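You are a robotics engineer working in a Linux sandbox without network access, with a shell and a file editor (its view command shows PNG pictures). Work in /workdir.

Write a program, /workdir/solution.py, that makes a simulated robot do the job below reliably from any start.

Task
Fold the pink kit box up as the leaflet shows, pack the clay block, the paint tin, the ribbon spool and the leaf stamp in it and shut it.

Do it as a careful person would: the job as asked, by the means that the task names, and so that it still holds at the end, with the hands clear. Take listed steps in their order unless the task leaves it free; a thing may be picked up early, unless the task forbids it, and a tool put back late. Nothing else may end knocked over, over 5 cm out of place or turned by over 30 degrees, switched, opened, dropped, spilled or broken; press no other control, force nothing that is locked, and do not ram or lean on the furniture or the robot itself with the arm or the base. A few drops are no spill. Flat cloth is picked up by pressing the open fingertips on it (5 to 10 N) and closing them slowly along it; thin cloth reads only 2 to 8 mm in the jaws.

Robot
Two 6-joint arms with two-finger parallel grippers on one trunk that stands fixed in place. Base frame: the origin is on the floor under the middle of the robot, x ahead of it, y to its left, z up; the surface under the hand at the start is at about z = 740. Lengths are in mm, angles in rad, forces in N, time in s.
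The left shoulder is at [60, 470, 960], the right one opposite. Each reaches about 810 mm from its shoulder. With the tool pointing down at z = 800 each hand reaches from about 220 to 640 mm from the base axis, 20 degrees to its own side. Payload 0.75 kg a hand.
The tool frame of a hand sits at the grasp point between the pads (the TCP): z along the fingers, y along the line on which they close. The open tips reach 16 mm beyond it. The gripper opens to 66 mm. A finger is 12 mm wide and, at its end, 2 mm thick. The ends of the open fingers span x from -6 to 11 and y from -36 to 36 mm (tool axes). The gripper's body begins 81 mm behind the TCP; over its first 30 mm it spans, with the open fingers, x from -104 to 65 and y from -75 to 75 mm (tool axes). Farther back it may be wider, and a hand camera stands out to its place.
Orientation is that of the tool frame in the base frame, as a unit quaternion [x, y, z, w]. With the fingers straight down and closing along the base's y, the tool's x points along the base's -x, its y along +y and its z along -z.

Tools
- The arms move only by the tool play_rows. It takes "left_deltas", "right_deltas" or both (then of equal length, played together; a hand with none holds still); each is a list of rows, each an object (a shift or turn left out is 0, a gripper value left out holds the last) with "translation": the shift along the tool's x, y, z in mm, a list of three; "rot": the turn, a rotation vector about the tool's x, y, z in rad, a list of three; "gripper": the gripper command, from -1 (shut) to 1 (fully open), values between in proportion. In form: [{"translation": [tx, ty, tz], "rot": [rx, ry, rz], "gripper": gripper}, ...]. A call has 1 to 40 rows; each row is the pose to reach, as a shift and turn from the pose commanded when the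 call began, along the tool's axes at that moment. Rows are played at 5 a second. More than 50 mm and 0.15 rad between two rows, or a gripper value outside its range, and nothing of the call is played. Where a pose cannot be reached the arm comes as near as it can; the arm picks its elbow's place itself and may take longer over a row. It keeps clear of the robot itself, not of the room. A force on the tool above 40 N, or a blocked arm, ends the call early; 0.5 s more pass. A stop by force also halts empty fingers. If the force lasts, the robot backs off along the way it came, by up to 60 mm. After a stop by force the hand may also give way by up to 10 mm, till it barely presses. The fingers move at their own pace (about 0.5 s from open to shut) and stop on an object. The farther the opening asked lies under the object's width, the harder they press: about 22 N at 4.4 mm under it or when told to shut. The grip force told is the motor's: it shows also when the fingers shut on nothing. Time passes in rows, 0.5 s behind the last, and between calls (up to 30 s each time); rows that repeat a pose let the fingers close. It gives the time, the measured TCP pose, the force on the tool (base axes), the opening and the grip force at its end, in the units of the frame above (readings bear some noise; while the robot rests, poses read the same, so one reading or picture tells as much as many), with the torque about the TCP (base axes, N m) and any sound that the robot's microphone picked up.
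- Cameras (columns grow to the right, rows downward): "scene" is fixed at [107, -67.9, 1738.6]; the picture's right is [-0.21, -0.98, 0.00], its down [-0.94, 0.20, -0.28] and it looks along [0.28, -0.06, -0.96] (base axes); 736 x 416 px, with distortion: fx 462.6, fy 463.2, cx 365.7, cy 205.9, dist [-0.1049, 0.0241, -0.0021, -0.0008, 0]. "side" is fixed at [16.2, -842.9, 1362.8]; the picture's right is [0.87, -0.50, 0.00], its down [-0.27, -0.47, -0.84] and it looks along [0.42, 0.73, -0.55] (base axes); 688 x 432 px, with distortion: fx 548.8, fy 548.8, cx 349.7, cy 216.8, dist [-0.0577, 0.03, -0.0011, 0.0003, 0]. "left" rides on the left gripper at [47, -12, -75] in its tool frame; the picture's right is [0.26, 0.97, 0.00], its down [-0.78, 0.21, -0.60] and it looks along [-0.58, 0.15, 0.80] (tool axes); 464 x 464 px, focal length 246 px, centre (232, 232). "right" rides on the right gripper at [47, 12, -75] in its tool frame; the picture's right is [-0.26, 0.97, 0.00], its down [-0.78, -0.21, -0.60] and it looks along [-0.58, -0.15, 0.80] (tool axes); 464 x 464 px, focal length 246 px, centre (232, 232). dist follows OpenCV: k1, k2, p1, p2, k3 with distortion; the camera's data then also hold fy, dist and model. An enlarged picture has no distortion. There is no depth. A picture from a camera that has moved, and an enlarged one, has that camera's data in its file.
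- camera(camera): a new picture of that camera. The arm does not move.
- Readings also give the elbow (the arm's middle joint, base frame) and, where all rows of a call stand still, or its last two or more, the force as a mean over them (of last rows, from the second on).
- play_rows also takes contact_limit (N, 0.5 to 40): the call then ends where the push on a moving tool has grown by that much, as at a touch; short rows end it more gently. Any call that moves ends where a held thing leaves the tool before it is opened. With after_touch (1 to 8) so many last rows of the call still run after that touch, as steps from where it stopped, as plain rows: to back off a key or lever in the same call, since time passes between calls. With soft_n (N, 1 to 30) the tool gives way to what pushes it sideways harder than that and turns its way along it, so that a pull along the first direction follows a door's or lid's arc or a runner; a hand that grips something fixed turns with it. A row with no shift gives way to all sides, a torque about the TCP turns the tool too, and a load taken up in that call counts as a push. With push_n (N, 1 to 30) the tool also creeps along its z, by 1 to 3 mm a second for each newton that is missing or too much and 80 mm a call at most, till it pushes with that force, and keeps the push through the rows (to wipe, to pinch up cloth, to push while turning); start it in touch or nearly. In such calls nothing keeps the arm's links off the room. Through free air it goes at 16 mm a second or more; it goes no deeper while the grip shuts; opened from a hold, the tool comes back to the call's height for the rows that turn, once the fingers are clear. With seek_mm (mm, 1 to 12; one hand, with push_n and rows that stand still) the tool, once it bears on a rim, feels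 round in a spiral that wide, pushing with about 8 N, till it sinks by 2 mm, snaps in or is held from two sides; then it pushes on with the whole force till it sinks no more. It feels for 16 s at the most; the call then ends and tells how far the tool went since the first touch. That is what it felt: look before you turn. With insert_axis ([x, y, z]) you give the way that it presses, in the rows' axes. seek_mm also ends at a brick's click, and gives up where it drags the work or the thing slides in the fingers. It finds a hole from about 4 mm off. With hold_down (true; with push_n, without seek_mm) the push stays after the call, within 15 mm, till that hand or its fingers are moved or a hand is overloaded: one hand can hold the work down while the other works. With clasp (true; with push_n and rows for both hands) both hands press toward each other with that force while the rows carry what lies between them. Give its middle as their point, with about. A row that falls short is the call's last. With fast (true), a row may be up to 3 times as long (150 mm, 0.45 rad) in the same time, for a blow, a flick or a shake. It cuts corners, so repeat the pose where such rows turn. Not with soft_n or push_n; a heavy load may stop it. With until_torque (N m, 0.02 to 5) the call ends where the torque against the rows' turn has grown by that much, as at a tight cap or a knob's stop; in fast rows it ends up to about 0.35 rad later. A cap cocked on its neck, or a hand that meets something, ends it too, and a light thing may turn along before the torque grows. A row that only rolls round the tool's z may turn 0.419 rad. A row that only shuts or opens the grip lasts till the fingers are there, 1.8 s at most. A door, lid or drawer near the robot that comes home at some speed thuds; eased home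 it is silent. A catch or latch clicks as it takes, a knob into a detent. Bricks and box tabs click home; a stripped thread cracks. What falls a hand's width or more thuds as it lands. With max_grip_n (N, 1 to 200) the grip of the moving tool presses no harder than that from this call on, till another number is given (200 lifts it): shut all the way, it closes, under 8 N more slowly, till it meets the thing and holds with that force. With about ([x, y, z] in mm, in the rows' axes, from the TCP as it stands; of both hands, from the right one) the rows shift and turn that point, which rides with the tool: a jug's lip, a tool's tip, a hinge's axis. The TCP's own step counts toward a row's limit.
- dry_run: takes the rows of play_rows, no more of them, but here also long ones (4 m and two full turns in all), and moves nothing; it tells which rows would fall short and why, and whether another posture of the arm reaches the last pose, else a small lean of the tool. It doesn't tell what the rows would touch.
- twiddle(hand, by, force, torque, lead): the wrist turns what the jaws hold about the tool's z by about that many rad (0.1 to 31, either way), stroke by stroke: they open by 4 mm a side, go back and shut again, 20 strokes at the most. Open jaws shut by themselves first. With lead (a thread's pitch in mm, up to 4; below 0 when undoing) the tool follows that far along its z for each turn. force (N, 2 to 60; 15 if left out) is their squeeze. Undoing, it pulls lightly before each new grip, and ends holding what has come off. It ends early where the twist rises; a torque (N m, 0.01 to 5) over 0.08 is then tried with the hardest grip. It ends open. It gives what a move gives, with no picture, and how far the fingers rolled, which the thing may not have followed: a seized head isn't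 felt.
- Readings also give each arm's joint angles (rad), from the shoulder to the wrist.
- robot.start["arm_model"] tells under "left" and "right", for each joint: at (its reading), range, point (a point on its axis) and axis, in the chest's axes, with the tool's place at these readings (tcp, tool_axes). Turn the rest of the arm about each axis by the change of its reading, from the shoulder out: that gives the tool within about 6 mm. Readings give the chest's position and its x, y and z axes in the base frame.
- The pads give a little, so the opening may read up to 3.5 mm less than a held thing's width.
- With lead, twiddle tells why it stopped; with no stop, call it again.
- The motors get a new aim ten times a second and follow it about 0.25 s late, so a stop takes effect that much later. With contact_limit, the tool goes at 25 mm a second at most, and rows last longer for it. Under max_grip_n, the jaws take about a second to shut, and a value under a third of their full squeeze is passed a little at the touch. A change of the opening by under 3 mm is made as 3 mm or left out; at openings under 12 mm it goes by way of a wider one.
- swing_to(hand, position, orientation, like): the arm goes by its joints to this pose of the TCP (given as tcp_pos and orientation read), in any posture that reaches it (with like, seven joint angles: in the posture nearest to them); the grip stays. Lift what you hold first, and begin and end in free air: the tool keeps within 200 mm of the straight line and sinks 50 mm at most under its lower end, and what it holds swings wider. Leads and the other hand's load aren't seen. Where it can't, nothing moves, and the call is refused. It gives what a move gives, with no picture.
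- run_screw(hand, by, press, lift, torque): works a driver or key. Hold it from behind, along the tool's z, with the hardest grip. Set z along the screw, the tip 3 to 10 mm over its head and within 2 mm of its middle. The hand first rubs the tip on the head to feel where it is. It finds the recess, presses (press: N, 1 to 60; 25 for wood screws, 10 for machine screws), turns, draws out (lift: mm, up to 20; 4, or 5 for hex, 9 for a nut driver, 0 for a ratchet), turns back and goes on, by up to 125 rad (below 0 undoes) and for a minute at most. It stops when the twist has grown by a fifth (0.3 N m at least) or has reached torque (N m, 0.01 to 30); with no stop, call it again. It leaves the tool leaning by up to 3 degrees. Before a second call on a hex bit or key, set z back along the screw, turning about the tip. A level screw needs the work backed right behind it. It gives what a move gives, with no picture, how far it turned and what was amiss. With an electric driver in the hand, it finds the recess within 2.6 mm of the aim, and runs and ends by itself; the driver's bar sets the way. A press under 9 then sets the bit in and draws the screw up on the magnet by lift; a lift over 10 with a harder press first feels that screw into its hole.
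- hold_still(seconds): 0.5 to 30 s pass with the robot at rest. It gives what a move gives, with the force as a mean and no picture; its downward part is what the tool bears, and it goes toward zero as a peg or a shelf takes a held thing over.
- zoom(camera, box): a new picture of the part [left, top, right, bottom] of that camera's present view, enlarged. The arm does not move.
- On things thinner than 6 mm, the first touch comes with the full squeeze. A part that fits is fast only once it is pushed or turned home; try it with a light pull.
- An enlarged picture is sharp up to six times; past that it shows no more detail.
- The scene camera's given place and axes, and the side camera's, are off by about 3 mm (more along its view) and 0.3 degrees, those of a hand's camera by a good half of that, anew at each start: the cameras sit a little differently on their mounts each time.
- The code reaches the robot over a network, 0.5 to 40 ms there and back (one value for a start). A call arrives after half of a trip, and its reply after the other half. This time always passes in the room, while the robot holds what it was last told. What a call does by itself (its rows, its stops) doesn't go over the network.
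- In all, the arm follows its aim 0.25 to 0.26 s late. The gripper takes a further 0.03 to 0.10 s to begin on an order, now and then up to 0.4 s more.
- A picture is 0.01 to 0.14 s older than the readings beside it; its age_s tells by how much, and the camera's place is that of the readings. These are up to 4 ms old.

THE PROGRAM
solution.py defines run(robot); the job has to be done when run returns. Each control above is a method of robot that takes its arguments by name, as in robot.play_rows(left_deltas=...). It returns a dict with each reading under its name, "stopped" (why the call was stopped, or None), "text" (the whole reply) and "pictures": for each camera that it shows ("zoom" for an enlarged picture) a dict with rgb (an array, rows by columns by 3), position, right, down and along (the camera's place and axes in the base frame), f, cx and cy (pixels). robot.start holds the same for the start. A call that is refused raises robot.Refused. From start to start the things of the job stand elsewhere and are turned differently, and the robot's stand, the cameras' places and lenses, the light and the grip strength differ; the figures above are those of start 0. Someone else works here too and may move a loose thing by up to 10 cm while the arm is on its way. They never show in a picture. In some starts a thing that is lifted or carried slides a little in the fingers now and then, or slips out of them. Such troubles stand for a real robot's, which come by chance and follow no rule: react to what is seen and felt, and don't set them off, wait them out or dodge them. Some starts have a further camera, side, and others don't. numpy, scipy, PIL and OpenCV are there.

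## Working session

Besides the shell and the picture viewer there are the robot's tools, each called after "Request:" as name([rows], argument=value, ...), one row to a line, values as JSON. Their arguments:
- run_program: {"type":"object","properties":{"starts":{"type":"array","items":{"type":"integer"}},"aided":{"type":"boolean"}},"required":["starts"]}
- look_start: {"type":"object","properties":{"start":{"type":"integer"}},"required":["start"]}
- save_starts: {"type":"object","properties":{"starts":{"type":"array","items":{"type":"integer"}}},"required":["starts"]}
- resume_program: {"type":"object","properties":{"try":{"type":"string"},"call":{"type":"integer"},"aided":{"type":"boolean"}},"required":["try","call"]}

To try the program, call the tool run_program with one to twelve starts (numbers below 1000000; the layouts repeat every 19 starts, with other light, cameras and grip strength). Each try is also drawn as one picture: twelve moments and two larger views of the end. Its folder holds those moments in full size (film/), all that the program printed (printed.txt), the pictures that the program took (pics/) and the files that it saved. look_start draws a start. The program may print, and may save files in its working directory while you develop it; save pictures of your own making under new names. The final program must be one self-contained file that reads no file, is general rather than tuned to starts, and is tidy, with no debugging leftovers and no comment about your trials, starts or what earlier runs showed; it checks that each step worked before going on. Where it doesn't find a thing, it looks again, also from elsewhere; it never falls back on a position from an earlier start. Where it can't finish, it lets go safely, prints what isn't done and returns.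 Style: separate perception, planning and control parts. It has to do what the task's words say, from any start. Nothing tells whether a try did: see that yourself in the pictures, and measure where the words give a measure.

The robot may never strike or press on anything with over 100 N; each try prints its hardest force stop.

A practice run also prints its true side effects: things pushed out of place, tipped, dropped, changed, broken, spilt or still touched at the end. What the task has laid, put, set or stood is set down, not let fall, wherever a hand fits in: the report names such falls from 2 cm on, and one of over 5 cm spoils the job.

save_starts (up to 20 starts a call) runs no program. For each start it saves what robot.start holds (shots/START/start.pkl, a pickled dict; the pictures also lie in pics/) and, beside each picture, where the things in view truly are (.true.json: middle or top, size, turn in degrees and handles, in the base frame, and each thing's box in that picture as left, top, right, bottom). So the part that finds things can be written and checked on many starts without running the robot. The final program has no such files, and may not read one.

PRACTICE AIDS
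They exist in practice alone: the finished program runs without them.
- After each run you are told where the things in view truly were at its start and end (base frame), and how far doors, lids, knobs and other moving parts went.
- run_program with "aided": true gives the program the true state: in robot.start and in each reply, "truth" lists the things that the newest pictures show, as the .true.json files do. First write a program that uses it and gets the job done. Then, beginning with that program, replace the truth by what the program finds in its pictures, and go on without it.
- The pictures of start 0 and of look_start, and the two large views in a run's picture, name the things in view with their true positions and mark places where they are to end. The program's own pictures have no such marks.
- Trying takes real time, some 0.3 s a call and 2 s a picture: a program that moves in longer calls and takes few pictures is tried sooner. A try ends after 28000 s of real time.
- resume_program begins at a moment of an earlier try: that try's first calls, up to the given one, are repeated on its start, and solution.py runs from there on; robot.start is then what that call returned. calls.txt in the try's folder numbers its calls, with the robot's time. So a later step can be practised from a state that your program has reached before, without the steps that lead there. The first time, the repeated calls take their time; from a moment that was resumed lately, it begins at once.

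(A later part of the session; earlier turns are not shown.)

```bash
cd /workdir && cat src/6_job.py
```

```text
# ========================================================================= the job

ATTEMPTS = 4
MOST_LAG = 6  # how far the hand may stay above its way while the lid is not stuck
ROLLED_WALL = 14  # the opening reads no more than this on the rolled front wall
GAP_SLACK = 6  # how far the opening may read from the width of a thing that is held
ROLLED = TRAY | {"top": 79, "inner": 100}
UNROLLED = [WALLS_UP | {"front": 49, "top": 50, "inner": 52}, WALLS_UP | {"front": 44, "top": 20, "inner": 8}]

# act() does a step once. outcomes are the folds that it may leave, the wanted ones first, and
# done() tells whether it is finished. The folds in `settles` are then known without looking.
Step = namedtuple("Step", "task act outcomes done attempts settles", defaults=(ATTEMPTS, {}))


class Job:
    def __init__(self, robot):
        self.scene = Scene()
        self.rig = Rig(robot, self.scene.belief)
        self.arms = self.rig.arms
        self.back_raised = False

    @property
    def box(self):
        return self.scene.box

    def steps(self):
        """The leaflet's steps, with the packing before the last."""
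        def fold(task, place, work, name, angles, least, **more):
            return Step(task, partial(self.fold, place, work), [{name: angle} for angle in angles],
                        lambda: self.box.angles[name] > least, **more)

        def ear(task, place, work, name, *angles):
            return fold(task, place, work, name, angles, angles[0] - 32, settles={name: angles[0]})

        lifts = variants(lid_lift_ways, (-250, -235), (25, 15), ["right"], last=60)
        return [
            fold("raising the right-hand wall", SIDES_PLACE, side_work("-"), "side-", (78, 8, 40), 60),
            fold("raising the left-hand wall", SIDES_PLACE, side_work("+"), "side+", (78, 8, 40), 60),
            ear("folding the right-hand front ear", SIDES_PLACE, front_ear_work("-"), "front ear-", 68),
            ear("folding the left-hand front ear", SIDES_PLACE, front_ear_work("+"), "front ear+", 68),
            fold("raising the front wall", FRONT_PLACE, front_work(), "front", (44, 8), 30),
            Step("rolling the front wall over", self.lock_front, [ROLLED] + UNROLLED, self.tray_locked, 4, TRAY),
            ear("folding the right-hand back ear", FRONT_PLACE, back_ear_work("-"), "back ear-", 92, 30),
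            ear("folding the left-hand back ear", BACK_PLACE, back_ear_work("+"), "back ear+", 92, 30),
            fold("folding the left-hand wing", BACK_PLACE, wing_work("+"), "wing+", (88, 8, 50), 83),
            fold("folding the right-hand wing", BACK_PLACE, wing_work("-"), "wing-", (88, 8, 50), 83),
            fold("folding the flap", BACK_PLACE, flap_work(), "flap", (76, 8, 45), 68),
            Step("lifting the lid", partial(self.fold, PACK_PLACE, lid_work(lifts, 60)),
                 [{"back": LIFTED_REST, "lid": -2}], lambda: self.lid_slope() > 6),
            Step("raising the back wall", self.raise_back, [{"back": BACK_REST, "lid": -2}], lambda: self.back_raised),
            Step("packing the things", self.pack_next, [], lambda: not self.unpacked(), 14),
            Step("shutting the lid", self.shut_lid,
                 [{"back": back, "lid": lid} for back, lid in ((88, 92), (85, 68), (80, 45), (45, 30), (BACK_REST, 0))],
                 lambda: self.lid_slope() > 166),
            Step("pressing the lid down", self.press_lid, [{"back": 88, "lid": 92}], lambda: self.lid_slope() > 175),
        ]

    def begin(self):
        for hand in HANDS:
            self.rig.regain_track(hand)
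        self.survey()
        self.calibrate()

    def carry_out(self, step):
        """Do a step, look whether it worked, and do it again if not."""
        for _ in range(step.attempts):
            if step.done():
                break
            unchanged = [{name: self.box.angles[name] for name in folds} for folds in step.outcomes[:1]]
            guesses = step.outcomes + unchanged
            try:
                step.act()
            except Trouble as trouble:
                print(f"{step.task}: {trouble}")
                guesses = unchanged + step.outcomes
                self.let_go()
            self.review(guesses)
        if not step.done():
            raise Trouble(f"{step.task} did not work")
        self.scene.belief.know(step.settles)

    # ---- looking

    def survey(self, guesses=()):
        """With the hands out of the way, look at the whole table."""
        self.go_home(*HANDS)
        for _ in range(3):
            self.scene.belief.loosen("box", [3, 3, 1.5])
            if self.scene.take_in(self.rig.shoot("scene"), [{}, *guesses]):
                return
        raise Trouble("the box is not to be seen")

    def review(self, guesses):
        """See which of the guesses about the folds is right: first from close by, then from above."""
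        near = [hand for hand in HANDS if not self.at_home(hand)]
        if near:
            self.scene.belief.loosen("box", [4, 4, 2])
            for name in self.standing_free():
                self.scene.belief.loosen(name, 5)
            self.scene.belief.choose([self.rig.shoot(hand) for hand in near], guesses or [{}])
        self.survey(guesses)

    def standing_free(self):
        """The creases that are bent and held by nothing else, so that handling the box may change them."""
        locked = list(TRAY) if self.tray_locked() else []
        return [name for name, angle in self.box.angles.items() if angle > 25 and name not in locked and "ear" not in name]

    def sight(self, hand):
        """A hand takes a close look at the box, which has to lie where it was seen."""
        shot, belief = self.rig.shoot(hand), self.scene.belief
        if not belief.observe(shot).good and misfit(belief.corrected(shot), self.box) > 3 * CLEARLY:
            raise Trouble(f"the {hand} hand does not see the box where it lay")

    def look_from(self, strokes):
        """The corrected shot from the best of these vantages, or None if none is free."""
        for plan in feasible(self.arms, strokes, None, self.room())[:1]:
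            self.approach(plan.stroke)
            shot = self.rig.shoot(plan.stroke.hand)
            self.scene.belief.observe(shot)
            return self.scene.belief.corrected(shot)
        return None

    def calibrate(self):
        """Each hand looks at the blank from several sides, which shows the faults of its readings."""
        for hand in HANDS:
            points = [self.box.at(*spot) for spot in ((130, 0), (60, 60), (60, -60), (0, -90))]
            for facing in (-100, -35, 35, 100):
                self.look_from(vantages(hand, points, facing))
            self.survey()

    def search(self, names):
        """The hands look over the table, part by part, till these things are found."""
        for hand, along, across in (("right", 280, 480), ("left", 480, 240), ("right", 100, 500),
                                    ("left", 450, 390), ("left", 300, 260), ("right", 0, 420)):
            if all(name in self.scene.things for name in names):
                return
            point = on_table(along, across)
            view = self.look_from([stroke for facing in range(-135, 136, 45) for stroke in vantages(hand, [point], facing)])
            if view:
                self.scene.note_things(view, point, 130)
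            self.survey()
        if any(name not in self.scene.things for name in names):
            raise Trouble("the " + " or the ".join(names) + " is not to be found")

    # ---- moving the hands

    def room(self, without=None):
        return Room(np.vstack([self.scene.obstacles(without), standing(self.box.cloud())]))

    def travel(self, hand, goal, load=None):
        arm, other, room = self.arms[hand], self.arms[OTHER[hand]], self.room(without=load)
        if not arm.tracked:
            self.rig.regain_track(hand)
        target = arm.spheres([Row(arm.joints(goal.tip, goal.R), goal.gap, NO_FORCE)])
        rows = apart(target, other.spheres([other.aim])) > 0 and route(arm, goal, room, other, bool(load))
        if not rows and goal is not HOME[hand]:
            self.go_home(other.hand)
            rows = route(arm, goal, room, other, bool(load))
        if not rows:
            raise NoRoom(f"the {hand} hand finds no free way")
        self.rig.play({hand: rows})

    def at_home(self, hand):
        return np.linalg.norm(self.arms[hand].goal.tip - HOME[hand].tip) < 25

    def go_home(self, *hands):
        """If one hand is in the other's way, it goes first."""
        for hand in hands[:-1]:
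            with contextlib.suppress(NoRoom):
                self.go_home(hand)
        for hand in reversed(hands):
            if not self.at_home(hand):
                self.travel(hand, HOME[hand])

    def approach(self, *strokes):
        """Bring each hand to the start of its stroke."""
        goals = {stroke.hand: stroke.ways(self.box)[0] for stroke in strokes}
        for _ in range(2):
            for hand, goal in goals.items():
                now = self.arms[hand].goal
                if np.linalg.norm(now.tip - goal.tip) > 1 or np.abs(now.R - goal.R).max() > 0.02:
                    self.travel(hand, goal)

    def let_go(self):
        """Both hands open a little and rise, the one that holds the work down last."""
        for arm in sorted(self.arms.values(), key=lambda arm: -arm.aim.push[2]):
            if not self.at_home(arm.hand):
                with contextlib.suppress(Trouble):
                    self.rig.lift_off(arm.hand, gap=np.clip(arm.gap + 12, 28, OPEN))

    # ---- moving the things

    def transfer(self, name, targets):
        """Take a thing and set it down on one of the targets, or on the way to one."""
        take, grip, target = plan_transfer(self.arms, self.scene.things[name], targets, self.box, self.scene.obstacles(name))
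        thing, box = self.pick_up(name, take, grip), self.box
        try:
            self.travel(take.hand, putting_ways(target, grip)[0], load=name)
            if target.foot[2] > TABLE_Z:
                self.sight(take.hand)
                target = target._replace(foot=self.box.at(*box.local(target.foot)))
        except Slipped:
            raise
        except Trouble:
            target = thing
            self.travel(take.hand, putting_ways(target, grip)[0], load=name)
        self.rig.move({take.hand: putting_ways(target, grip)})
        self.rig.move({take.hand: leaving_ways(target, grip)}, max_grip_n=200)
        self.scene.note(target)

    def pick_up(self, name, take, grip):
        """Gives the thing as it lay."""
        hand, arm, thing = take.hand, self.arms[take.hand], self.scene.things[name]
        self.travel(hand, take.ways(thing)[0])
        seen, likeness = find_thing(self.scene.belief.corrected(self.rig.shoot(hand)), name, thing.foot, 25, thing.foot[2])
        twist = 0 if thing.kind.round else (seen.yaw - thing.yaw + 90) % 180 - 90
        if likeness < 0.5 or abs(twist) > 12 or np.linalg.norm(seen.foot - thing.foot) > 18:
            raise Trouble(f"the {name} is not where it was seen")
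        thing = seen._replace(yaw=thing.yaw + twist)
        self.scene.note(thing)
        ways = take.ways(thing)
        self.rig.move({hand: ways})
        self.rig.play({hand: [arm.aim._replace(gap=0)] * 4}, max_grip_n=thing.kind.grip)
        if abs(arm.gap - grip_width(thing, grip)) > GAP_SLACK:
            raise Trouble(f"the {name} is not in the grip")
        self.rig.move({hand: [ways[-1]._replace(tip=ways[-1].tip + 30 * UP, gap=0, step=15)]})
        return thing

    def unpacked(self):
        return [name for name in KINDS if name not in self.scene.packed]

    def pack_next(self):
        name = self.unpacked()[0]
        self.search([name])
        goal = around(PACK_PLACE.box(self.scene.edge), self.box)[0]
        if not lies_at(self.box, goal, 20, 8):
            self.bring(PACK_PLACE, goal)
        self.transfer(name, packing_spots(self.scene.things[name], self.box, self.scene.obstacles(name)))

    def clear_the_way(self, place, goal):
        """Set aside the things that lie where the box is going to be moved or folded."""
        self.search(list(KINDS))
        for _ in range(12):
            swept = swept_by(self.box, goal, place, self.scene.edge)
            in_the_way = [thing for thing in self.scene.loose.values() if gaps_to(swept, thing.cloud()).min() < SWEEP_MARGIN]
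            if not in_the_way:
                return
            thing = min(in_the_way, key=lambda thing: thing.foot @ ACROSS)
            try:
                self.transfer(thing.name, parking_spots(thing, swept, self.scene.obstacles(thing.name)))
            except NoRoom:
                raise
            except Trouble as trouble:
                print(f"setting the {thing.name} aside: {trouble}")
                self.let_go()
            self.survey()
        raise Trouble("the things would not be got out of the way")

    # ---- moving the box

    def bring(self, place, goal):
        for _ in range(4):
            self.clear_the_way(place, goal)
            if self.tray_locked():
                self.tow(goal)
            else:
                self.slide(goal)
            self.survey()
            if lies_at(self.box, goal, 10, 4):
                return
        raise Trouble("the box would not be moved into place")

    def slide(self, goal):
        """Both hands press on the flat card and slide it."""
        strokes = plan_slide(self.arms, self.box, goal, self.room())
        self.approach(*strokes)
        self.sight("left")
        paths = {stroke.hand: stroke.ways(self.box) for stroke in strokes}
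        self.rig.move({hand: ways[:3] for hand, ways in paths.items()})
        self.scene.belief.expect(goal, 20)
        self.rig.move(dragged({hand: ways[2:] for hand, ways in paths.items()}))
        self.rig.lift_off(*HANDS)

    def tow(self, goal):
        """One hand takes the tray by its front wall and draws it along."""
        strokes = [towing(stroke, goal) for stroke in variants(wall_grip_ways, (20, 0, 40, -20, 55, -40))]
        stroke = best(feasible(self.arms, strokes, self.box, Room(self.scene.obstacles())))
        self.approach(stroke)
        self.sight(stroke.hand)
        ways = [way._replace(step=min(way.step, 20)) for way in stroke.ways(self.box)]
        self.scene.belief.expect(goal, 8)
        self.rig.move({stroke.hand: ways})
        self.rig.lift_off(stroke.hand, gap=34)

    # ---- folding

    def get_ready(self, place, work):
        """Bring the box to where there is room for some work, and the hands over it. Gives their strokes."""
        pair, goals = None, around(place.box(self.scene.edge), self.box)
        if lies_at(self.box, goals[0], 22, 8):
            self.clear_the_way(place, self.box)
            with contextlib.suppress(NoRoom):
                pair = pair_up(self.arms, work, self.box, self.scene.obstacles())
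        if not pair:
            self.bring(place, plan_place(self.arms, work, goals, self.scene.fixtures()))
            pair = pair_up(self.arms, work, self.box, self.scene.obstacles())
        self.approach(*reversed(pair))
        self.sight(pair[0].hand)
        return pair

    def fold(self, place, work):
        """One hand holds the card down while the other makes its stroke."""
        stroke, hold = self.get_ready(place, work)
        self.rig.move({hold.hand: hold.ways(self.box)})
        self.rig.stroke(stroke.hand, stroke.ways(self.box), hold.hand, self.scene.shows)
        self.rig.lift_off(hold.hand)

    def tray_locked(self):
        return self.rig.clicks > 0

    def lock_front(self):
        """Roll the front wall over the ears; once it is rolled, press its tabs home."""
        if min(self.box.angles[name] for name in ("front", "side+", "side-")) > 78:
            self.seat_tabs()
            return
        roll, prop = self.get_ready(FRONT_PLACE, roll_work())
        self.sight(prop.hand)
        ways, propping = roll.ways(self.box), prop.ways(self.box)
        for prop_part, roll_part in (("down", "raise"), ("in", "catch"), ("out", "roll")):
            self.rig.move({prop.hand: part_of(propping, prop_part)})
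            self.rig.stroke(roll.hand, part_of(ways, roll_part), prop.hand)
        for _ in range(3):
            if self.arms[roll.hand].gap > ROLLED_WALL:
                self.rig.stroke(roll.hand, part_of(ways, "squeeze"), prop.hand)
        self.rig.stroke(roll.hand, part_of(ways, "release"), prop.hand)
        self.rig.lift_off(roll.hand, gap=30)
        self.rig.lift_off(prop.hand, gap=54)

    def seat_tabs(self):
        """Pinch the rolled wall's foot and press on its top, till both tabs have clicked."""
        self.scene.belief.know(ROLLED)
        self.survey()
        for u, alongs in ((87, (30, 0, -30)), (85, (-40, -20, 0)), (89, (40, 20, 0))):
            for strokes in (variants(pinch_ways, alongs), variants(seat_ways, alongs, (0, 12, -12, 24, -24), u=u)):
                stroke = best(feasible(self.arms, strokes, self.box, Room(self.scene.obstacles(), self.box.cloud())))
                self.approach(stroke)
                self.sight(stroke.hand)
                self.rig.stroke(stroke.hand, stroke.ways(self.box))
                if self.rig.clicks > 1:
                    return

    def raise_back(self):
        self.fold(PACK_PLACE, lid_work(lid_pushes(back_ways), 90))
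        self.back_raised = True

    def lid_slope(self):
        return self.box.angles["back"] + self.box.angles["lid"]

    def shut_lid(self):
        """One hand pushes the lid over, while the other holds the tray and guides the flap into it."""
        push, guide = self.get_ready(PACK_PLACE, shut_work())
        self.sight(guide.hand)
        pushing, guiding = push.ways(self.box), guide.ways(self.box)
        self.rig.stroke(guide.hand, part_of(guiding, "down", "out"))
        self.rig.stroke(push.hand, part_of(pushing, "over"))
        for _ in range(3):
            if self.lid_follows(push.hand, part_of(pushing, "near")):
                self.rig.stroke(guide.hand, part_of(guiding, "scoop"))
                if self.lid_follows(push.hand, part_of(pushing, "in")):
                    self.rig.stroke(guide.hand, part_of(guiding, "away"))
                    self.rig.stroke(push.hand, part_of(pushing, "press"))
                    return
            self.rig.stroke(push.hand, part_of(pushing, "near")[:1])
            self.rig.stroke(guide.hand, part_of(guiding, "out"))
        self.rig.stroke(guide.hand, part_of(guiding, "away"))
        raise Trouble("the lid does not go down")

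    def lid_follows(self, hand, ways):
        """Push the lid down way by way, but stop where it is stuck."""
        for way in ways:
            self.rig.stroke(hand, [way])
            if self.arms[hand].tip[2] - way.tip[2] > MOST_LAG:
                return False
        return True

    def press_lid(self):
        stroke = best(feasible(self.arms, lid_pushes(pressing_ways), self.box, Room(self.scene.obstacles())))
        self.approach(stroke)
        self.rig.stroke(stroke.hand, stroke.ways(self.box))


def run(robot):
    job = Job(robot)
    steps_left = job.steps()
    try:
        job.begin()
        while steps_left:
            job.carry_out(steps_left[0])
            del steps_left[0]
        print("The box is folded, packed and shut.")
    except Trouble as trouble:
        print(f"Stopped: {trouble}. Not done: {', '.join(step.task for step in steps_left)}.")
        job.let_go()
        with contextlib.suppress(Trouble):
            job.go_home(*HANDS)
```

```bash
cd /workdir && cat src/4_control.py
```

```text
# ========================================================================= control

STIFFNESS = np.array([190, 350, 280, 65, 120, 50.0])  # of the joints, N m / rad
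BRACING = 0.5                                        # the share of a push that the other hand takes
LOAD_FRICTION = 0.7                                  # the share of a load by which a lifting shoulder's friction grows
MOST_LEAD = 15.0                                     # how far a hand aims beyond its way at the most
ROW_SHIFT, ROW_TURN = 42.0, 0.13                     # the most that one row moves

# A place for the fingertips, with the force that they are to exert there, the row length on the way
# to it, the directions in which they must truly get there, those in which they feel for the work,
# the folds that the hand's camera must show there, the seconds that they stay there, and the part of
# the stroke that it belongs to. A Row is the same in joint angles.
Way = namedtuple("Way", "tip R gap push step firm feel folds dwell part",
                 defaults=(NO_FORCE, ROW_SHIFT, (), (), None, 0, ""))
EVERY_WAY = tuple(np.eye(3))
Row = namedtuple("Row", "q gap push planted", defaults=(False,))


def friction_band(q):
    """How far each joint's command must lead it, when moving back and when moving forth."""
    reach = UPPER_ARM[0] * np.cos(q[1]) + UPPER_ARM[2] * np.sin(q[1]) + FOREARM * np.sin(q[1] + q[2])
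    return (np.array([-4, -9 - 0.077 * reach, -16, -5, -6.5, -6]) / 1000,
            np.array([3, -4, 3.5, 5, 6.5, 6]) / 1000)


class Arm:
    """One arm: its readings, their errors, and the commands that make up for soft joints."""

    def __init__(self, hand, belief, reply):
        self.hand, self.belief = hand, belief
        self.read(reply)
        self.aim, self.lead = Row(self.q, OPEN, NO_FORCE), np.zeros(6)
        self.lose_track()

    def read(self, reply):
        self.q = np.delete(reply[self.hand + "_joint angles"], 2)
        self.tcp = np.array(reply[self.hand + "_tcp_pos"])
        self.R = Rotation.from_quat(reply[self.hand + "_orientation"]).as_matrix()
        self.gap = reply[self.hand + "_finger_gap"]

    def lose_track(self):
        """A stop has set the command to one that keeps the arm where it reads."""
        self.command, self.loaded = self.q + np.mean(friction_band(self.q), 0), self.q
        self.aim = Row(self.q, self.aim.gap, NO_FORCE)
        self.tracked = False

    def corrected(self, q, tcp, R):
        error = self.belief.hand_error(self.hand, q)
        R = spin(error[3:]) @ R
        return tcp + error[:3] + R @ TIP, R

    @property
    def tip(self):
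        """Where the fingertips truly are."""
        return self.corrected(self.q, self.tcp, self.R)[0]

    @property
    def goal(self):
        """Where the fingertips were last sent."""
        return Way(*self.corrected(self.aim.q, *forward(self.hand, self.aim.q)[:2]), self.aim.gap, self.aim.push)

    def joints(self, tip, R):
        """The joint readings at which the hand truly has this pose."""
        q = inverse(self.hand, tip - R @ TIP, R)
        for _ in range(2):
            if q is not None:
                error = self.belief.hand_error(self.hand, q)
                q = inverse(self.hand, tip - R @ TIP - error[:3], spin(-error[3:]) @ R)
        if q is None:
            raise Trouble(f"the {self.hand} hand cannot reach {np.round(tip)}")
        return q

    def spheres(self, rows):
        """Centres and radii of the spheres that hold the hand and forearm, for each row."""
        faults = self.belief.mean[self.belief.index[self.hand]]
        centres, radii = zip(*(balls(self.hand, row.q + faults[:6], row.gap) for row in rows))
        return np.array(centres) + faults[8:11], np.array(radii)

    def line(self, ways, start=None):
        """Rows that lead the fingertips along straight lines through the ways."""
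        rows, last = [], start or self.goal
        for way in ways:
            twist = rotvec(last.R.T @ way.R)
            count = int(max(1, np.ceil(np.linalg.norm(way.tip - last.tip) / way.step),
                            np.ceil(np.linalg.norm(twist) / ROW_TURN), np.ceil(abs(way.gap - last.gap) / 22),
                            np.ceil(np.linalg.norm(way.push - last.push) / 5)))
            for part in np.arange(1, count + 1) / count:
                q = self.joints(last.tip + part * (way.tip - last.tip), last.R @ spin(part * twist))
                rows.append(Row(q, last.gap + part * (way.gap - last.gap), last.push + part * (way.push - last.push)))
            last = way
        return rows

    def sweep(self, start, end, gap):
        """Rows that turn all joints evenly from one posture to another."""
        poses = [forward(self.hand, q) for q in np.linspace(start, end, 9)]
        pace = max(max(np.linalg.norm(b.tcp - a.tcp) / ROW_SHIFT, np.linalg.norm(rotvec(a.R.T @ b.R)) / ROW_TURN)
                   for a, b in zip(poses, poses[1:]))
        return [Row(q, gap, NO_FORCE) for q in np.linspace(start, end, int(8 * pace) + 2)[1:]]

    def commands(self, rows):
        """Joint commands, with the gap as a seventh value, led by what friction and the push will cost."""
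        commands = [np.r_[self.command, self.aim.gap]]
        for row in rows:
            posture = forward(self.hand, row.q)
            wrench = np.r_[row.push, np.cross(posture.R @ TIP, row.push)]
            loaded = row.q + posture.jacobian.T @ wrench / 1000 / STIFFNESS
            low, high = friction_band(row.q)
            low[1] = min(low[1] + LOAD_FRICTION * (loaded[1] - row.q[1]), high[1] - 0.01)
            moving = np.clip((loaded - self.loaded) / 0.002, -1, 1) * (not row.planted)
            self.lead = np.clip(self.lead + np.abs(moving) * (np.where(moving > 0, high, low) - self.lead), low, high)
            self.aim, self.loaded, self.command = row, loaded, loaded + self.lead
            commands.append(np.r_[self.command, row.gap])
        return np.array(commands)

    def strides(self, commands):
        """The step between each two commands, as a share of the longest row allowed."""
        poses = [forward(self.hand, command) for command in commands]
        return [max(np.linalg.norm(b.tcp - a.tcp) / 48, np.linalg.norm(rotvec(a.R.T @ b.R)) / 0.144)
                for a, b in zip(poses, poses[1:])]

    def deltas(self, commands):
        """All commands after the first, as rows for play_rows."""
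        origin, *poses = (forward(self.hand, command) for command in commands)
        return [{"translation": (origin.R.T @ (pose.tcp - origin.tcp)).tolist(),
                 "rot": rotvec(origin.R.T @ pose.R).tolist(),
                 "gripper": float(np.clip(2 * command[6] / OPEN - 1, -1, 1))}
                for pose, command in zip(poses, commands[1:])]


class Rig:
    """Both arms and the cameras."""

    def __init__(self, robot, belief):
        self.robot = robot
        self.arms = {hand: Arm(hand, belief, robot.start) for hand in HANDS}
        self.clicks = 0

    def take(self, reply):
        self.clicks += sum(line.count("click") for line in reply["text"].splitlines() if line.startswith("heard"))
        for arm in self.arms.values():
            arm.read(reply)
        return reply

    def play(self, paths, **options):
        """Play rows for one hand or both."""
        count = max(map(len, paths.values()))
        commands = {hand: self.arms[hand].commands(rows + rows[-1:] * (count - len(rows)))
                    for hand, rows in paths.items()}
        splits = np.ceil(np.max([self.arms[hand].strides(commands[hand]) for hand in paths], 0) + 1e-6)
        moments = np.concatenate([[0]] + [steps(i, i + 1, 1 / split + 1e-9) for i, split in enumerate(splits)])
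        for first in range(0, len(moments) - 1, 40):
            deltas = {hand + "_deltas": self.arms[hand].deltas(np.column_stack(
                [np.interp(moments[first:first + 41], range(count + 1), column) for column in commands[hand].T]))
                for hand in paths}
            try:
                reply = self.take(self.robot.play_rows(**deltas, **options))
                fault = reply["stopped"] or ("out of reach" in reply["text"] and "a pose was out of reach")
            except self.robot.Refused as refusal:
                fault = str(refusal)
            if fault:
                for hand in paths:
                    self.arms[hand].lose_track()
                raise (Slipped if "left the tool" in fault else Trouble)(f"a move ended early: {fault}")

    def move(self, ways, **options):
        """Lead the fingertips of one hand or both along straight lines."""
        self.play({hand: self.arms[hand].line(path) for hand, path in ways.items()}, **options)

    def stroke(self, hand, ways, holder=None, shows=None):
        """One hand makes a stroke while the other, if it holds the work down, braces against it.

        The hand aims beyond its firm ways by as much as it takes to get there.
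        shows(shot, folds) judges the pictures that are taken on the way.
        """
        arm, bracing = self.arms[hand], self.arms[holder or OTHER[hand]]
        hold, held_at = bracing.aim._replace(push=bracing.aim.push * UP, planted=True), bracing.tip
        lead, beyond = np.zeros(3), np.zeros(3)

        def send(path):
            rows = arm.line([way._replace(tip=way.tip + beyond + lead * bool(way.firm)) for way in path])
            holding = [hold._replace(push=hold.push - BRACING * row.push * [1, 1, 0]) for row in rows]
            self.play({hand: rows, holder: holding} if holder else {hand: rows})

        while ways:
            count = next((i + 1 for i, way in enumerate(ways) if way.firm or way.feel or way.folds or way.dwell), len(ways))
            path, last, ways = ways[:count], ways[count - 1], ways[count:]
            lead = lead * (count == 1)
            for _ in range(3):
                try:
                    send(path)
                except Slipped:
                    if count > 1:
                        raise
                    continue
                miss = last.tip + beyond + (bracing.tip - held_at) * [1, 1, 0] - arm.tip
                miss = sum((axis * (miss @ axis) for axis in last.firm), np.zeros(3))
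                lead, path = np.clip(lead + 0.6 * np.clip(miss, -8, 8), -MOST_LEAD, MOST_LEAD), [last]
                if np.linalg.norm(miss) < (4 if ways and ways[0].firm else 2.5):
                    break
            for direction in last.feel:
                beyond, held_at = direction * np.clip((arm.tip - last.tip) @ direction, 0, 7), bracing.tip
            if last.folds and not shows(self.shoot(hand), last.folds):
                raise Trouble(f"the card did not follow the {hand} hand")
            if last.dwell:
                self.take(self.robot.hold_still(seconds=last.dwell))

    def lift_off(self, *hands, gap=None):
        """The hands ease off, open to the gap if one is given, and rise from the work."""
        paths = {}
        for hand in hands:
            arm = self.arms[hand]
            there = arm.goal._replace(tip=arm.tip, push=NO_FORCE)
            opened = there._replace(gap=gap or there.gap)
            rise = max(TABLE_Z + 74 - there.tip[2], 20) * UP
            paths[hand] = [there, opened, opened, opened._replace(tip=there.tip + rise, step=20)]
        self.move(paths, max_grip_n=200)

    def regain_track(self, hand):
        """Give the arm an absolute command, from which later rows can be reckoned. Needs free air."""
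        arm = self.arms[hand]
        low, high = friction_band(arm.q)
        q = arm.q + (low + high) / 2
        pose = forward(hand, q)
        self.take(self.robot.swing_to(hand=hand, position=pose.tcp.tolist(),
                                      orientation=Rotation.from_matrix(pose.R).as_quat().tolist(),
                                      like=np.insert(q, 2, 0.0).tolist()))
        arm.command, arm.lead = q, np.clip(q - arm.q, low, high)
        arm.loaded = q - arm.lead
        arm.aim, arm.tracked = Row(arm.loaded, arm.aim.gap, NO_FORCE), True

    def shoot(self, camera):
        view = View(self.robot.camera(camera=camera)["pictures"][camera])
        if camera not in HANDS:
            return Shot(camera, view, None, view.origin)
        arm = self.arms[camera]
        for side in (1, -1):
            view.hide(arm.tcp + ((FINGER_HULL + [0, arm.gap / 2, 0]) * [1, side, 1]) @ arm.R.T)
        return Shot(camera, view, arm.q, arm.tcp)
```

```bash
cd /workdir && sed -n 95,301p src/3_belief.py
```

```text
    grid = table_grid(TABLE_MIDDLE, 520, 4.0, TABLE_Z)
    colours = view.sample(balanced(view), grid)
    paper = (colours.min(2) > 1.35) & (grid @ ALONG < WALL - 40) & (grid @ ACROSS > edge + 200)
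    labels, count = ndimage.label(ndimage.binary_opening(ndimage.binary_fill_holes(paper), iterations=2))
    sizes = np.bincount(labels.ravel(), minlength=2)
    if count == 0 or sizes[1:].max() < 1000:
        return NOTHING
    shadow = grid[labels == 1 + sizes[1:].argmax()]
    backs = [turn(UP, angle) @ ACROSS for angle in np.arange(-30, 30.5, 0.5)]
    back = max(backs, key=lambda way: np.sum(shadow @ way < np.min(shadow @ way) + 16))
    foot = shadow[shadow @ back < np.min(shadow @ back) + 16]
    side = np.cross(UP, back)
    corner = TABLE_Z * UP + np.min(foot @ back) * back + np.max(foot @ side) * side
    rise = np.cos(LEAFLET_LEAN) * UP + np.sin(LEAFLET_LEAN) * back
    return np.array([corner - a * side + b * rise for a in range(-6, 430, 12) for b in range(0, 301, 12)])


# ---- what all pictures so far have shown

CLEARLY = 60  # a difference in misfit that is more than noise


def hand_error(hand, q, faults):
    """How a hand truly stands against its reading: a shift, and a turn about the TCP.

    The faults are the joints' zero offsets, the sag of shoulder and elbow, and a fixed shift and turn.
    """
    read = forward(hand, q)
    sag = -faults[6:8] * read.jacobian[2, 1:3] / 500
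    true = forward(hand, q + faults[:6] + np.r_[0, sag, 0, 0, 0])
    return np.r_[true.tcp - read.tcp, rotvec(true.R @ read.R.T)] + faults[8:]


class Belief:
    """One Gaussian over the arms' faults, the cameras' mounts, and the box's place and folds."""

    ARM = np.r_[np.radians([1.3, 0.6, 0.6, 4, 1.5, 4, 0.4, 0.4]), 3, 3, 3, np.radians([0.4] * 3)]
    HAND_MOUNT = np.r_[1.8, 1.8, 1.8, np.radians([0.2] * 3)]
    SCENE_MOUNT = np.r_[3, 3, 6, np.radians([0.3] * 3)]
    NOISE = {"scene": np.r_[0.5, 0.5, 0.5, np.radians([0.02] * 3)],
             **dict.fromkeys(HANDS, np.r_[0.8, 0.8, 0.8, np.radians([0.15] * 3)])}

    def __init__(self):
        spreads = {"left": self.ARM, "right": self.ARM, "left camera": self.HAND_MOUNT,
                   "right camera": self.HAND_MOUNT, "scene camera": self.SCENE_MOUNT,
                   "box": np.ones(3), **{name: [0.2] for name in PANELS}}
        ends = np.cumsum([len(spread) for spread in spreads.values()])
        self.index = {key: np.arange(end - len(spread), end) for (key, spread), end in zip(spreads.items(), ends)}
        self.mean = np.zeros(ends[-1])
        self.cov = np.diag(np.concatenate(list(spreads.values())) ** 2)

    def reset(self, key, value, spread):
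        index = self.index[key]
        self.mean[index] = value
        self.cov[index], self.cov[:, index] = 0.0, 0.0
        self.cov[index, index] = np.square(spread)

    def expect(self, box, spread):
        self.reset("box", [box.x, box.y, box.yaw], [spread, spread, spread / 3])

    def know(self, folds):
        """Take these folds as given; the box's place was fitted to others, and is the less certain."""
        for name, angle in folds.items():
            self.reset(name, angle, 0.4)
            self.loosen("box", [1.5, 1.5, 0.3])

    def loosen(self, key, spread):
        self.cov[self.index[key], self.index[key]] += np.square(spread)

    def spread(self, key):
        return np.sqrt(self.cov[self.index[key], self.index[key]])

    @property
    def box(self):
        return Box(*self.mean[self.index["box"]], {name: self.mean[self.index[name][0]] for name in PANELS})

    def hand_error(self, hand, q):
        return hand_error(hand, q, self.mean[self.index[hand]])

    def camera_error(self, camera, q, state):
        mount = state[self.index[camera + " camera"]]
        if camera not in HANDS:
            return mount
        return hand_error(camera, q, state[self.index[camera]]) + (mount.reshape(2, 3) @ forward(camera, q).R.T).ravel()

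    def corrected(self, shot):
        return shot.view.shifted(shot.pivot, self.camera_error(shot.camera, shot.q, self.mean))

    def observe(self, shot):
        """Learn from the box's outline in a picture, if that fits. Gives the fit."""
        loose = [name for name in PANELS if self.spread(name)[0] > 0.5]
        index = np.concatenate([self.index[key] for key in ["box"] + loose])

        def unknowns(state):
            return np.r_[self.camera_error(shot.camera, shot.q, state), state[index]]

        expected, angles = unknowns(self.mean), self.box.angles
        H = np.column_stack([(unknowns(self.mean + step) - expected) / 1e-4 for step in np.eye(len(self.mean)) * 1e-4])
        prior = H @ self.cov @ H.T + np.diag(np.r_[self.NOISE[shot.camera], [0.01] * 3, [0.7] * len(loose)] ** 2)

        def place(values):
            values = expected + values
            return Box(*values[6:9], angles | dict(zip(loose, values[9:]))), shot.view.shifted(shot.pivot, values[:6])

        fit = fit_outline(shot.view, place, prior)
        if fit.good:
            gain = self.cov @ H.T @ np.linalg.inv(prior)
            self.mean += gain @ fit.values
            self.cov -= gain @ (prior - np.linalg.inv(np.linalg.inv(prior) + fit.information)) @ gain.T
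        return fit

    def choose(self, shots, guesses, twist=0):
        """Go on with the first guess about the folds, or with one that explains the pictures clearly better.

        With a twist, the box is searched for anew. Says whether it fitted in all the pictures.
        """
        trials = []
        for folds in guesses:
            trial = copy.deepcopy(self)
            for name, angle in folds.items():
                trial.reset(name, angle, 12)
            if twist:
                trial.expect(find_box(trial.corrected(shots[0]), trial.box, twist), 8)
            fitted = [trial.observe(shot).good for shot in shots]
            cost = sum(misfit(trial.corrected(shot), trial.box) for shot in shots)
            trials.append((cost + CLEARLY * bool(trials), all(fitted), trial))
        _, fitted, trial = min(trials, key=lambda entry: entry[0])
        self.mean, self.cov = trial.mean, trial.cov
        return fitted


Shot = namedtuple("Shot", "camera view q pivot")  # a view, with the joints and TCP as read if it is a hand's


class Scene:
    """What is known of the table: its edge, the box, the four things and the leaflet."""

    def __init__(self):
        self.belief, self.edge, self.leaflet = Belief(), None, NOTHING
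        self.loose, self.packed = {}, {}  # the things outside the tray, and those in it in the box's axes
        self.most_twist = 180             # how far the box may be turned from how it was last seen

    @property
    def box(self):
        return self.belief.box

    @property
    def things(self):
        box = self.box
        return self.loose | {name: Thing(name, box.at(*thing.foot), thing.yaw + box.yaw) for name, thing in self.packed.items()}

    def forget(self, name):
        self.loose.pop(name, None)
        self.packed.pop(name, None)

    def note(self, thing):
        box = self.box
        self.forget(thing.name)
        if box.angles["inner"] > 80 and box.room_left(thing) > 0:
            self.packed[thing.name] = Thing(thing.name, box.local(thing.foot), thing.yaw - box.yaw)
        else:
            self.loose[thing.name] = thing

    def fixtures(self):
        return np.vstack([self.leaflet, brink(self.edge)]) if self.edge else self.leaflet

    def obstacles(self, without=None):
        return np.vstack([self.fixtures()] + [thing.cloud() for name, thing in self.things.items() if name != without])

    def take_in(self, shot, guesses):
        """Learn from a picture of the whole table. Says whether the box was found."""
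        if not (self.belief.choose([shot], guesses) or self.belief.choose([shot], guesses, self.most_twist)):
            return False
        view, self.most_twist = self.belief.corrected(shot), 60
        self.edge = self.edge or find_edge(view)
        if not len(self.leaflet):
            self.leaflet = find_leaflet(view, self.edge)
        self.note_things(view, TABLE_MIDDLE, 400)
        return True

    def note_things(self, view, middle, reach):
        """Find each thing where it was, or else within reach of a point. One that is hidden keeps its place."""
        lost = [name for name in KINDS if name not in self.things]
        for name, thing in self.things.items():
            seen, likeness = find_thing(view, name, thing.foot, 9, thing.foot[2])
            if likeness > LIKE:
                self.note(seen)
                continue
            lost.append(name)
            covered = name in self.packed and self.box.angles["back"] + self.box.angles["lid"] > 60
            if not covered and view.sample(view.pink | view.green, thing.cloud()).mean() > 0.7:
                self.forget(name)
        for seen, likeness in sorted((find_thing(view, name, middle, reach, TABLE_Z) for name in lost), key=lambda f: -f[1]):
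            others = [thing for name, thing in self.things.items() if name != seen.name]
            on_the_table = seen.foot @ ALONG > -20 and seen.foot @ ACROSS > self.edge - 10
            if likeness > LIKE and on_the_table and all(np.linalg.norm(seen.foot - other.foot) > 30 for other in others):
                self.note(seen._replace(foot=np.r_[seen.foot[:2], self.box.floor(seen.foot)]))

    def shows(self, shot, folds):
        """Whether a picture shows these creases bent about so far, rather than lying as they did."""
        view, box = self.belief.corrected(shot), self.box

        def least(parts):
            return min(misfit(view, box.bent({name: box.angles[name] + part * (angle - box.angles[name])
                                              for name, angle in folds.items()})) for part in parts)

        return least((0.6, 0.8, 1.0, 1.2)) < least((0.0, 0.15, 0.3)) + CLEARLY
```

```bash
cd /workdir && cat tmp/ed.py tmp/mc.sh tmp/dry.py rl.sh tmp/full.py; ls runs | tail -20; grep cpu runs/068_start10/log.txt | cut -c1-200
```

```text
import re
def sub(path,old,new,count=1):
    s=open('/workdir/'+path).read()
    assert s.count(old)>=1,(path,old[:60])
    assert count!=1 or s.count(old)==1,('many',path,old[:60])
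    open('/workdir/'+path,'w').write(s.replace(old,new))
def redef(path,name,new,indent=''):
    """replace a def (up to the next def/blank top-level line of the same indent)"""
    s=open('/workdir/'+path).read()
    m=re.search(r'^%sdef %s\(.*?(?=^\n*(?:%s)\S|\Z)'%(indent,name,'|'.join([indent,''])),s[0:],re.S|re.M)
    i=m.start(); j=re.search(r'\n\n+(?=(?:%s)\S)|\n\Z'%('|'.join([indent,''])),s[i:]).start()+i
    open('/workdir/'+path,'w').write(s[:i]+new.strip('\n')+s[j:])
G,V,B,C,P,J='src/1_geometry.py src/2_vision.py src/3_belief.py src/4_control.py src/5_planning.py src/6_job.py'.split()
#!/bin/bash
# mc.sh "starts" stages [seed-offset] : dry runs, one line each
for s in $1; do echo $s; done | xargs -P2 -I{} bash -c "echo {} \$(OMP_NUM_THREADS=1 OPENBLAS_NUM_THREADS=1 PAR=1 Q=1 SEED=\$(( ${3:-0} ? ${3:-0}+{} : 0 )) python3 /workdir/tmp/dry.py {} $2 2>&1 | cut -c1-170 | uniq | tail -3 | tr '\n' '|')"
"""plan stages offline (dry.py start stages [seed]): the fake robot plays the rows; looks confirm the first guess"""
import sys,os; sys.path.insert(0,'/workdir/tmp'); ck=os.path.abspath(sys.argv[1]) if sys.argv[1].endswith('pkl') else None
wd='/tmp/d%d'%os.getpid() if os.environ.get('PAR') else '/tmp'; os.makedirs(wd,exist_ok=True); os.chdir(wd)
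from fake import Fake
exec(open('/workdir/dev.py').read())
os.environ['PAR']='1'; f=Fake(2 if ck else int(sys.argv[1])); open('log.txt','w'); J=[]
if os.environ.get('Q'): QUIET.append(1)
seed=int(os.environ.get('SEED',0)); rng=np.random.default_rng(seed)
T={t['name']:t for t in f.start['truth']}
def choose(s,shots,g,*a):
    for n,a in g[0].items(): s.reset(n,a+rng.normal(0,1.2)*bool(seed)*(a>40),1)
    return True
M.Belief.choose=choose; M.Belief.observe=lambda s,shot:M.Fit(0,0,999,1,0); M.Scene.shows=lambda *a:True
M.Scene.take_in=lambda *a:True; M.ROLLED_WALL=M.GAP_SLACK=M.MOST_LAG=99; M.Rig.shoot=lambda s,c:None; M.Belief.corrected=lambda *a:None
M.find_thing=lambda v,n,*a:(J[0].scene.things[n],1)
def seat(job,f=M.Job.seat_tabs): job.rig.clicks=2; f(job)
M.Job.seat_tabs=seat
ex=M.Belief.expect
def expect(s,b,sp): d=rng.uniform(-1,1,3)*[5,5,2.5]*bool(seed); ex(s,b.moved(b.x+d[0],b.y+d[1],b.yaw+d[2]),sp)
M.Belief.expect=expect
def put(job):
    J.append(job)
    if ck:
        for h,A in job.arms.items(): P=forward(h,A.loaded+A.lead); f.cmd[h]=(P.tcp,P.R)
    else:
        t=T['pink kit box']; ex(job.scene.belief,Box(*t['centre'][:2],t['yaw']-90),1)
        for n in KINDS: job.scene.loose[n]=Thing(n,np.array([*T[n]['centre'][:2],740.]),T[n]['yaw'])
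        job.scene.leaflet=pickle.load(open('/workdir/tmp/leaflets.pkl','rb'))[int(sys.argv[1])]
        job.scene.edge=pickle.load(open('/workdir/tmp/table_edges.pkl','rb'))[int(sys.argv[1])]; B=job.scene.belief
        if seed:
            for h in HANDS: B.mean[B.index[h]]=rng.normal(size=14)*B.ARM*0.7
    if len(sys.argv)>3: exec(sys.argv[3],globals()|{'job':job})
job=stages(f,[put]+sys.argv[2].split(','),ck)
#!/bin/bash
# rl.sh run from-pattern : compact log of one hand's moves (H=left|right)
d=$(ls -d /workdir/runs/*$1 | tail -1); o=${O:-right}
awk "/$2/,/${3:-ZZZ}/" $d/log.txt | grep -v "try\|^thing\|^plans" | sed -E "s/  */ /g; s/\[ /[/g; s/ $o n=[0-9]+ tip \[[^]]*\] z[-0-9.]+ miss \[[^]]*\] gap [-0-9.]+ (F[-0-9,]+) g[-0-9]+/ |\1/; s/(left|right) n=[0-9]+ tip //; s/frontE/E/g; s/a move ended early: stopped in//; s/; the comm.*//; s/\.[0-9]([] ])/\1/g" | cut -c1-${W:-130}
exec(open('/workdir/dev.py').read())
QUIET.append(1)
def run(robot):
    stages(robot,['begin','side-..press'])
065_start5
065_start6
065_start7
065_start8
065_start9
066_start0
067_start0
067_start5
067_start6
067_start7
067_start8
067_start9
068_start1
068_start10
068_start11
068_start12
068_start13
068_start2
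068_start3
068_start4
begin cpu5 #25 t=43 box [ 92.2 361.7] 33.5 err [ 4.   1.4 -0.5] 
side- cpu23 #101 t=244 box [183.5 333.9] 45.2 err [4.8 0.6 0.2] side-=72/74
side+ cpu6 #117 t=304 box [185.  336.8] 44.4 err [ 4.   0.7 -0.6] side+=83/76
fear- cpu3 #129 t=351 box [185.8 338.4] 44.4 err [ 5.7  1.1 -0.6] side+=77/76 side-=65/67 frontE-=68/66
fear+ cpu5 #141 t=385 box [187.8 338.9] 44.6 err [ 5.4  1.2 -0.4] frontE+=68/68
front cpu14 #165 t=449 box [227.7 288.6] 46.1 err [6.1 0.9 0.1] front=47/45 side+=70/69
roll cpu6 #235 t=569 box [228.6 290.8] 45.8 err [ 6.3  0.  -0.2] front=90/89 top=86/89 inner=93/90 side+=89/89 side-=89/89 frontE+=90/90 frontE-=90/90
bear- cpu5 #248 t=597 box [231.2 294.2] 46.6 err [ 8.5  0.5 -0.4] backE-=92/94
bear+ cpu8 #267 t=642 box [398.6 313.7] 45.9 err [ 7.7 -1.  -0.1] backE+=92/94
```

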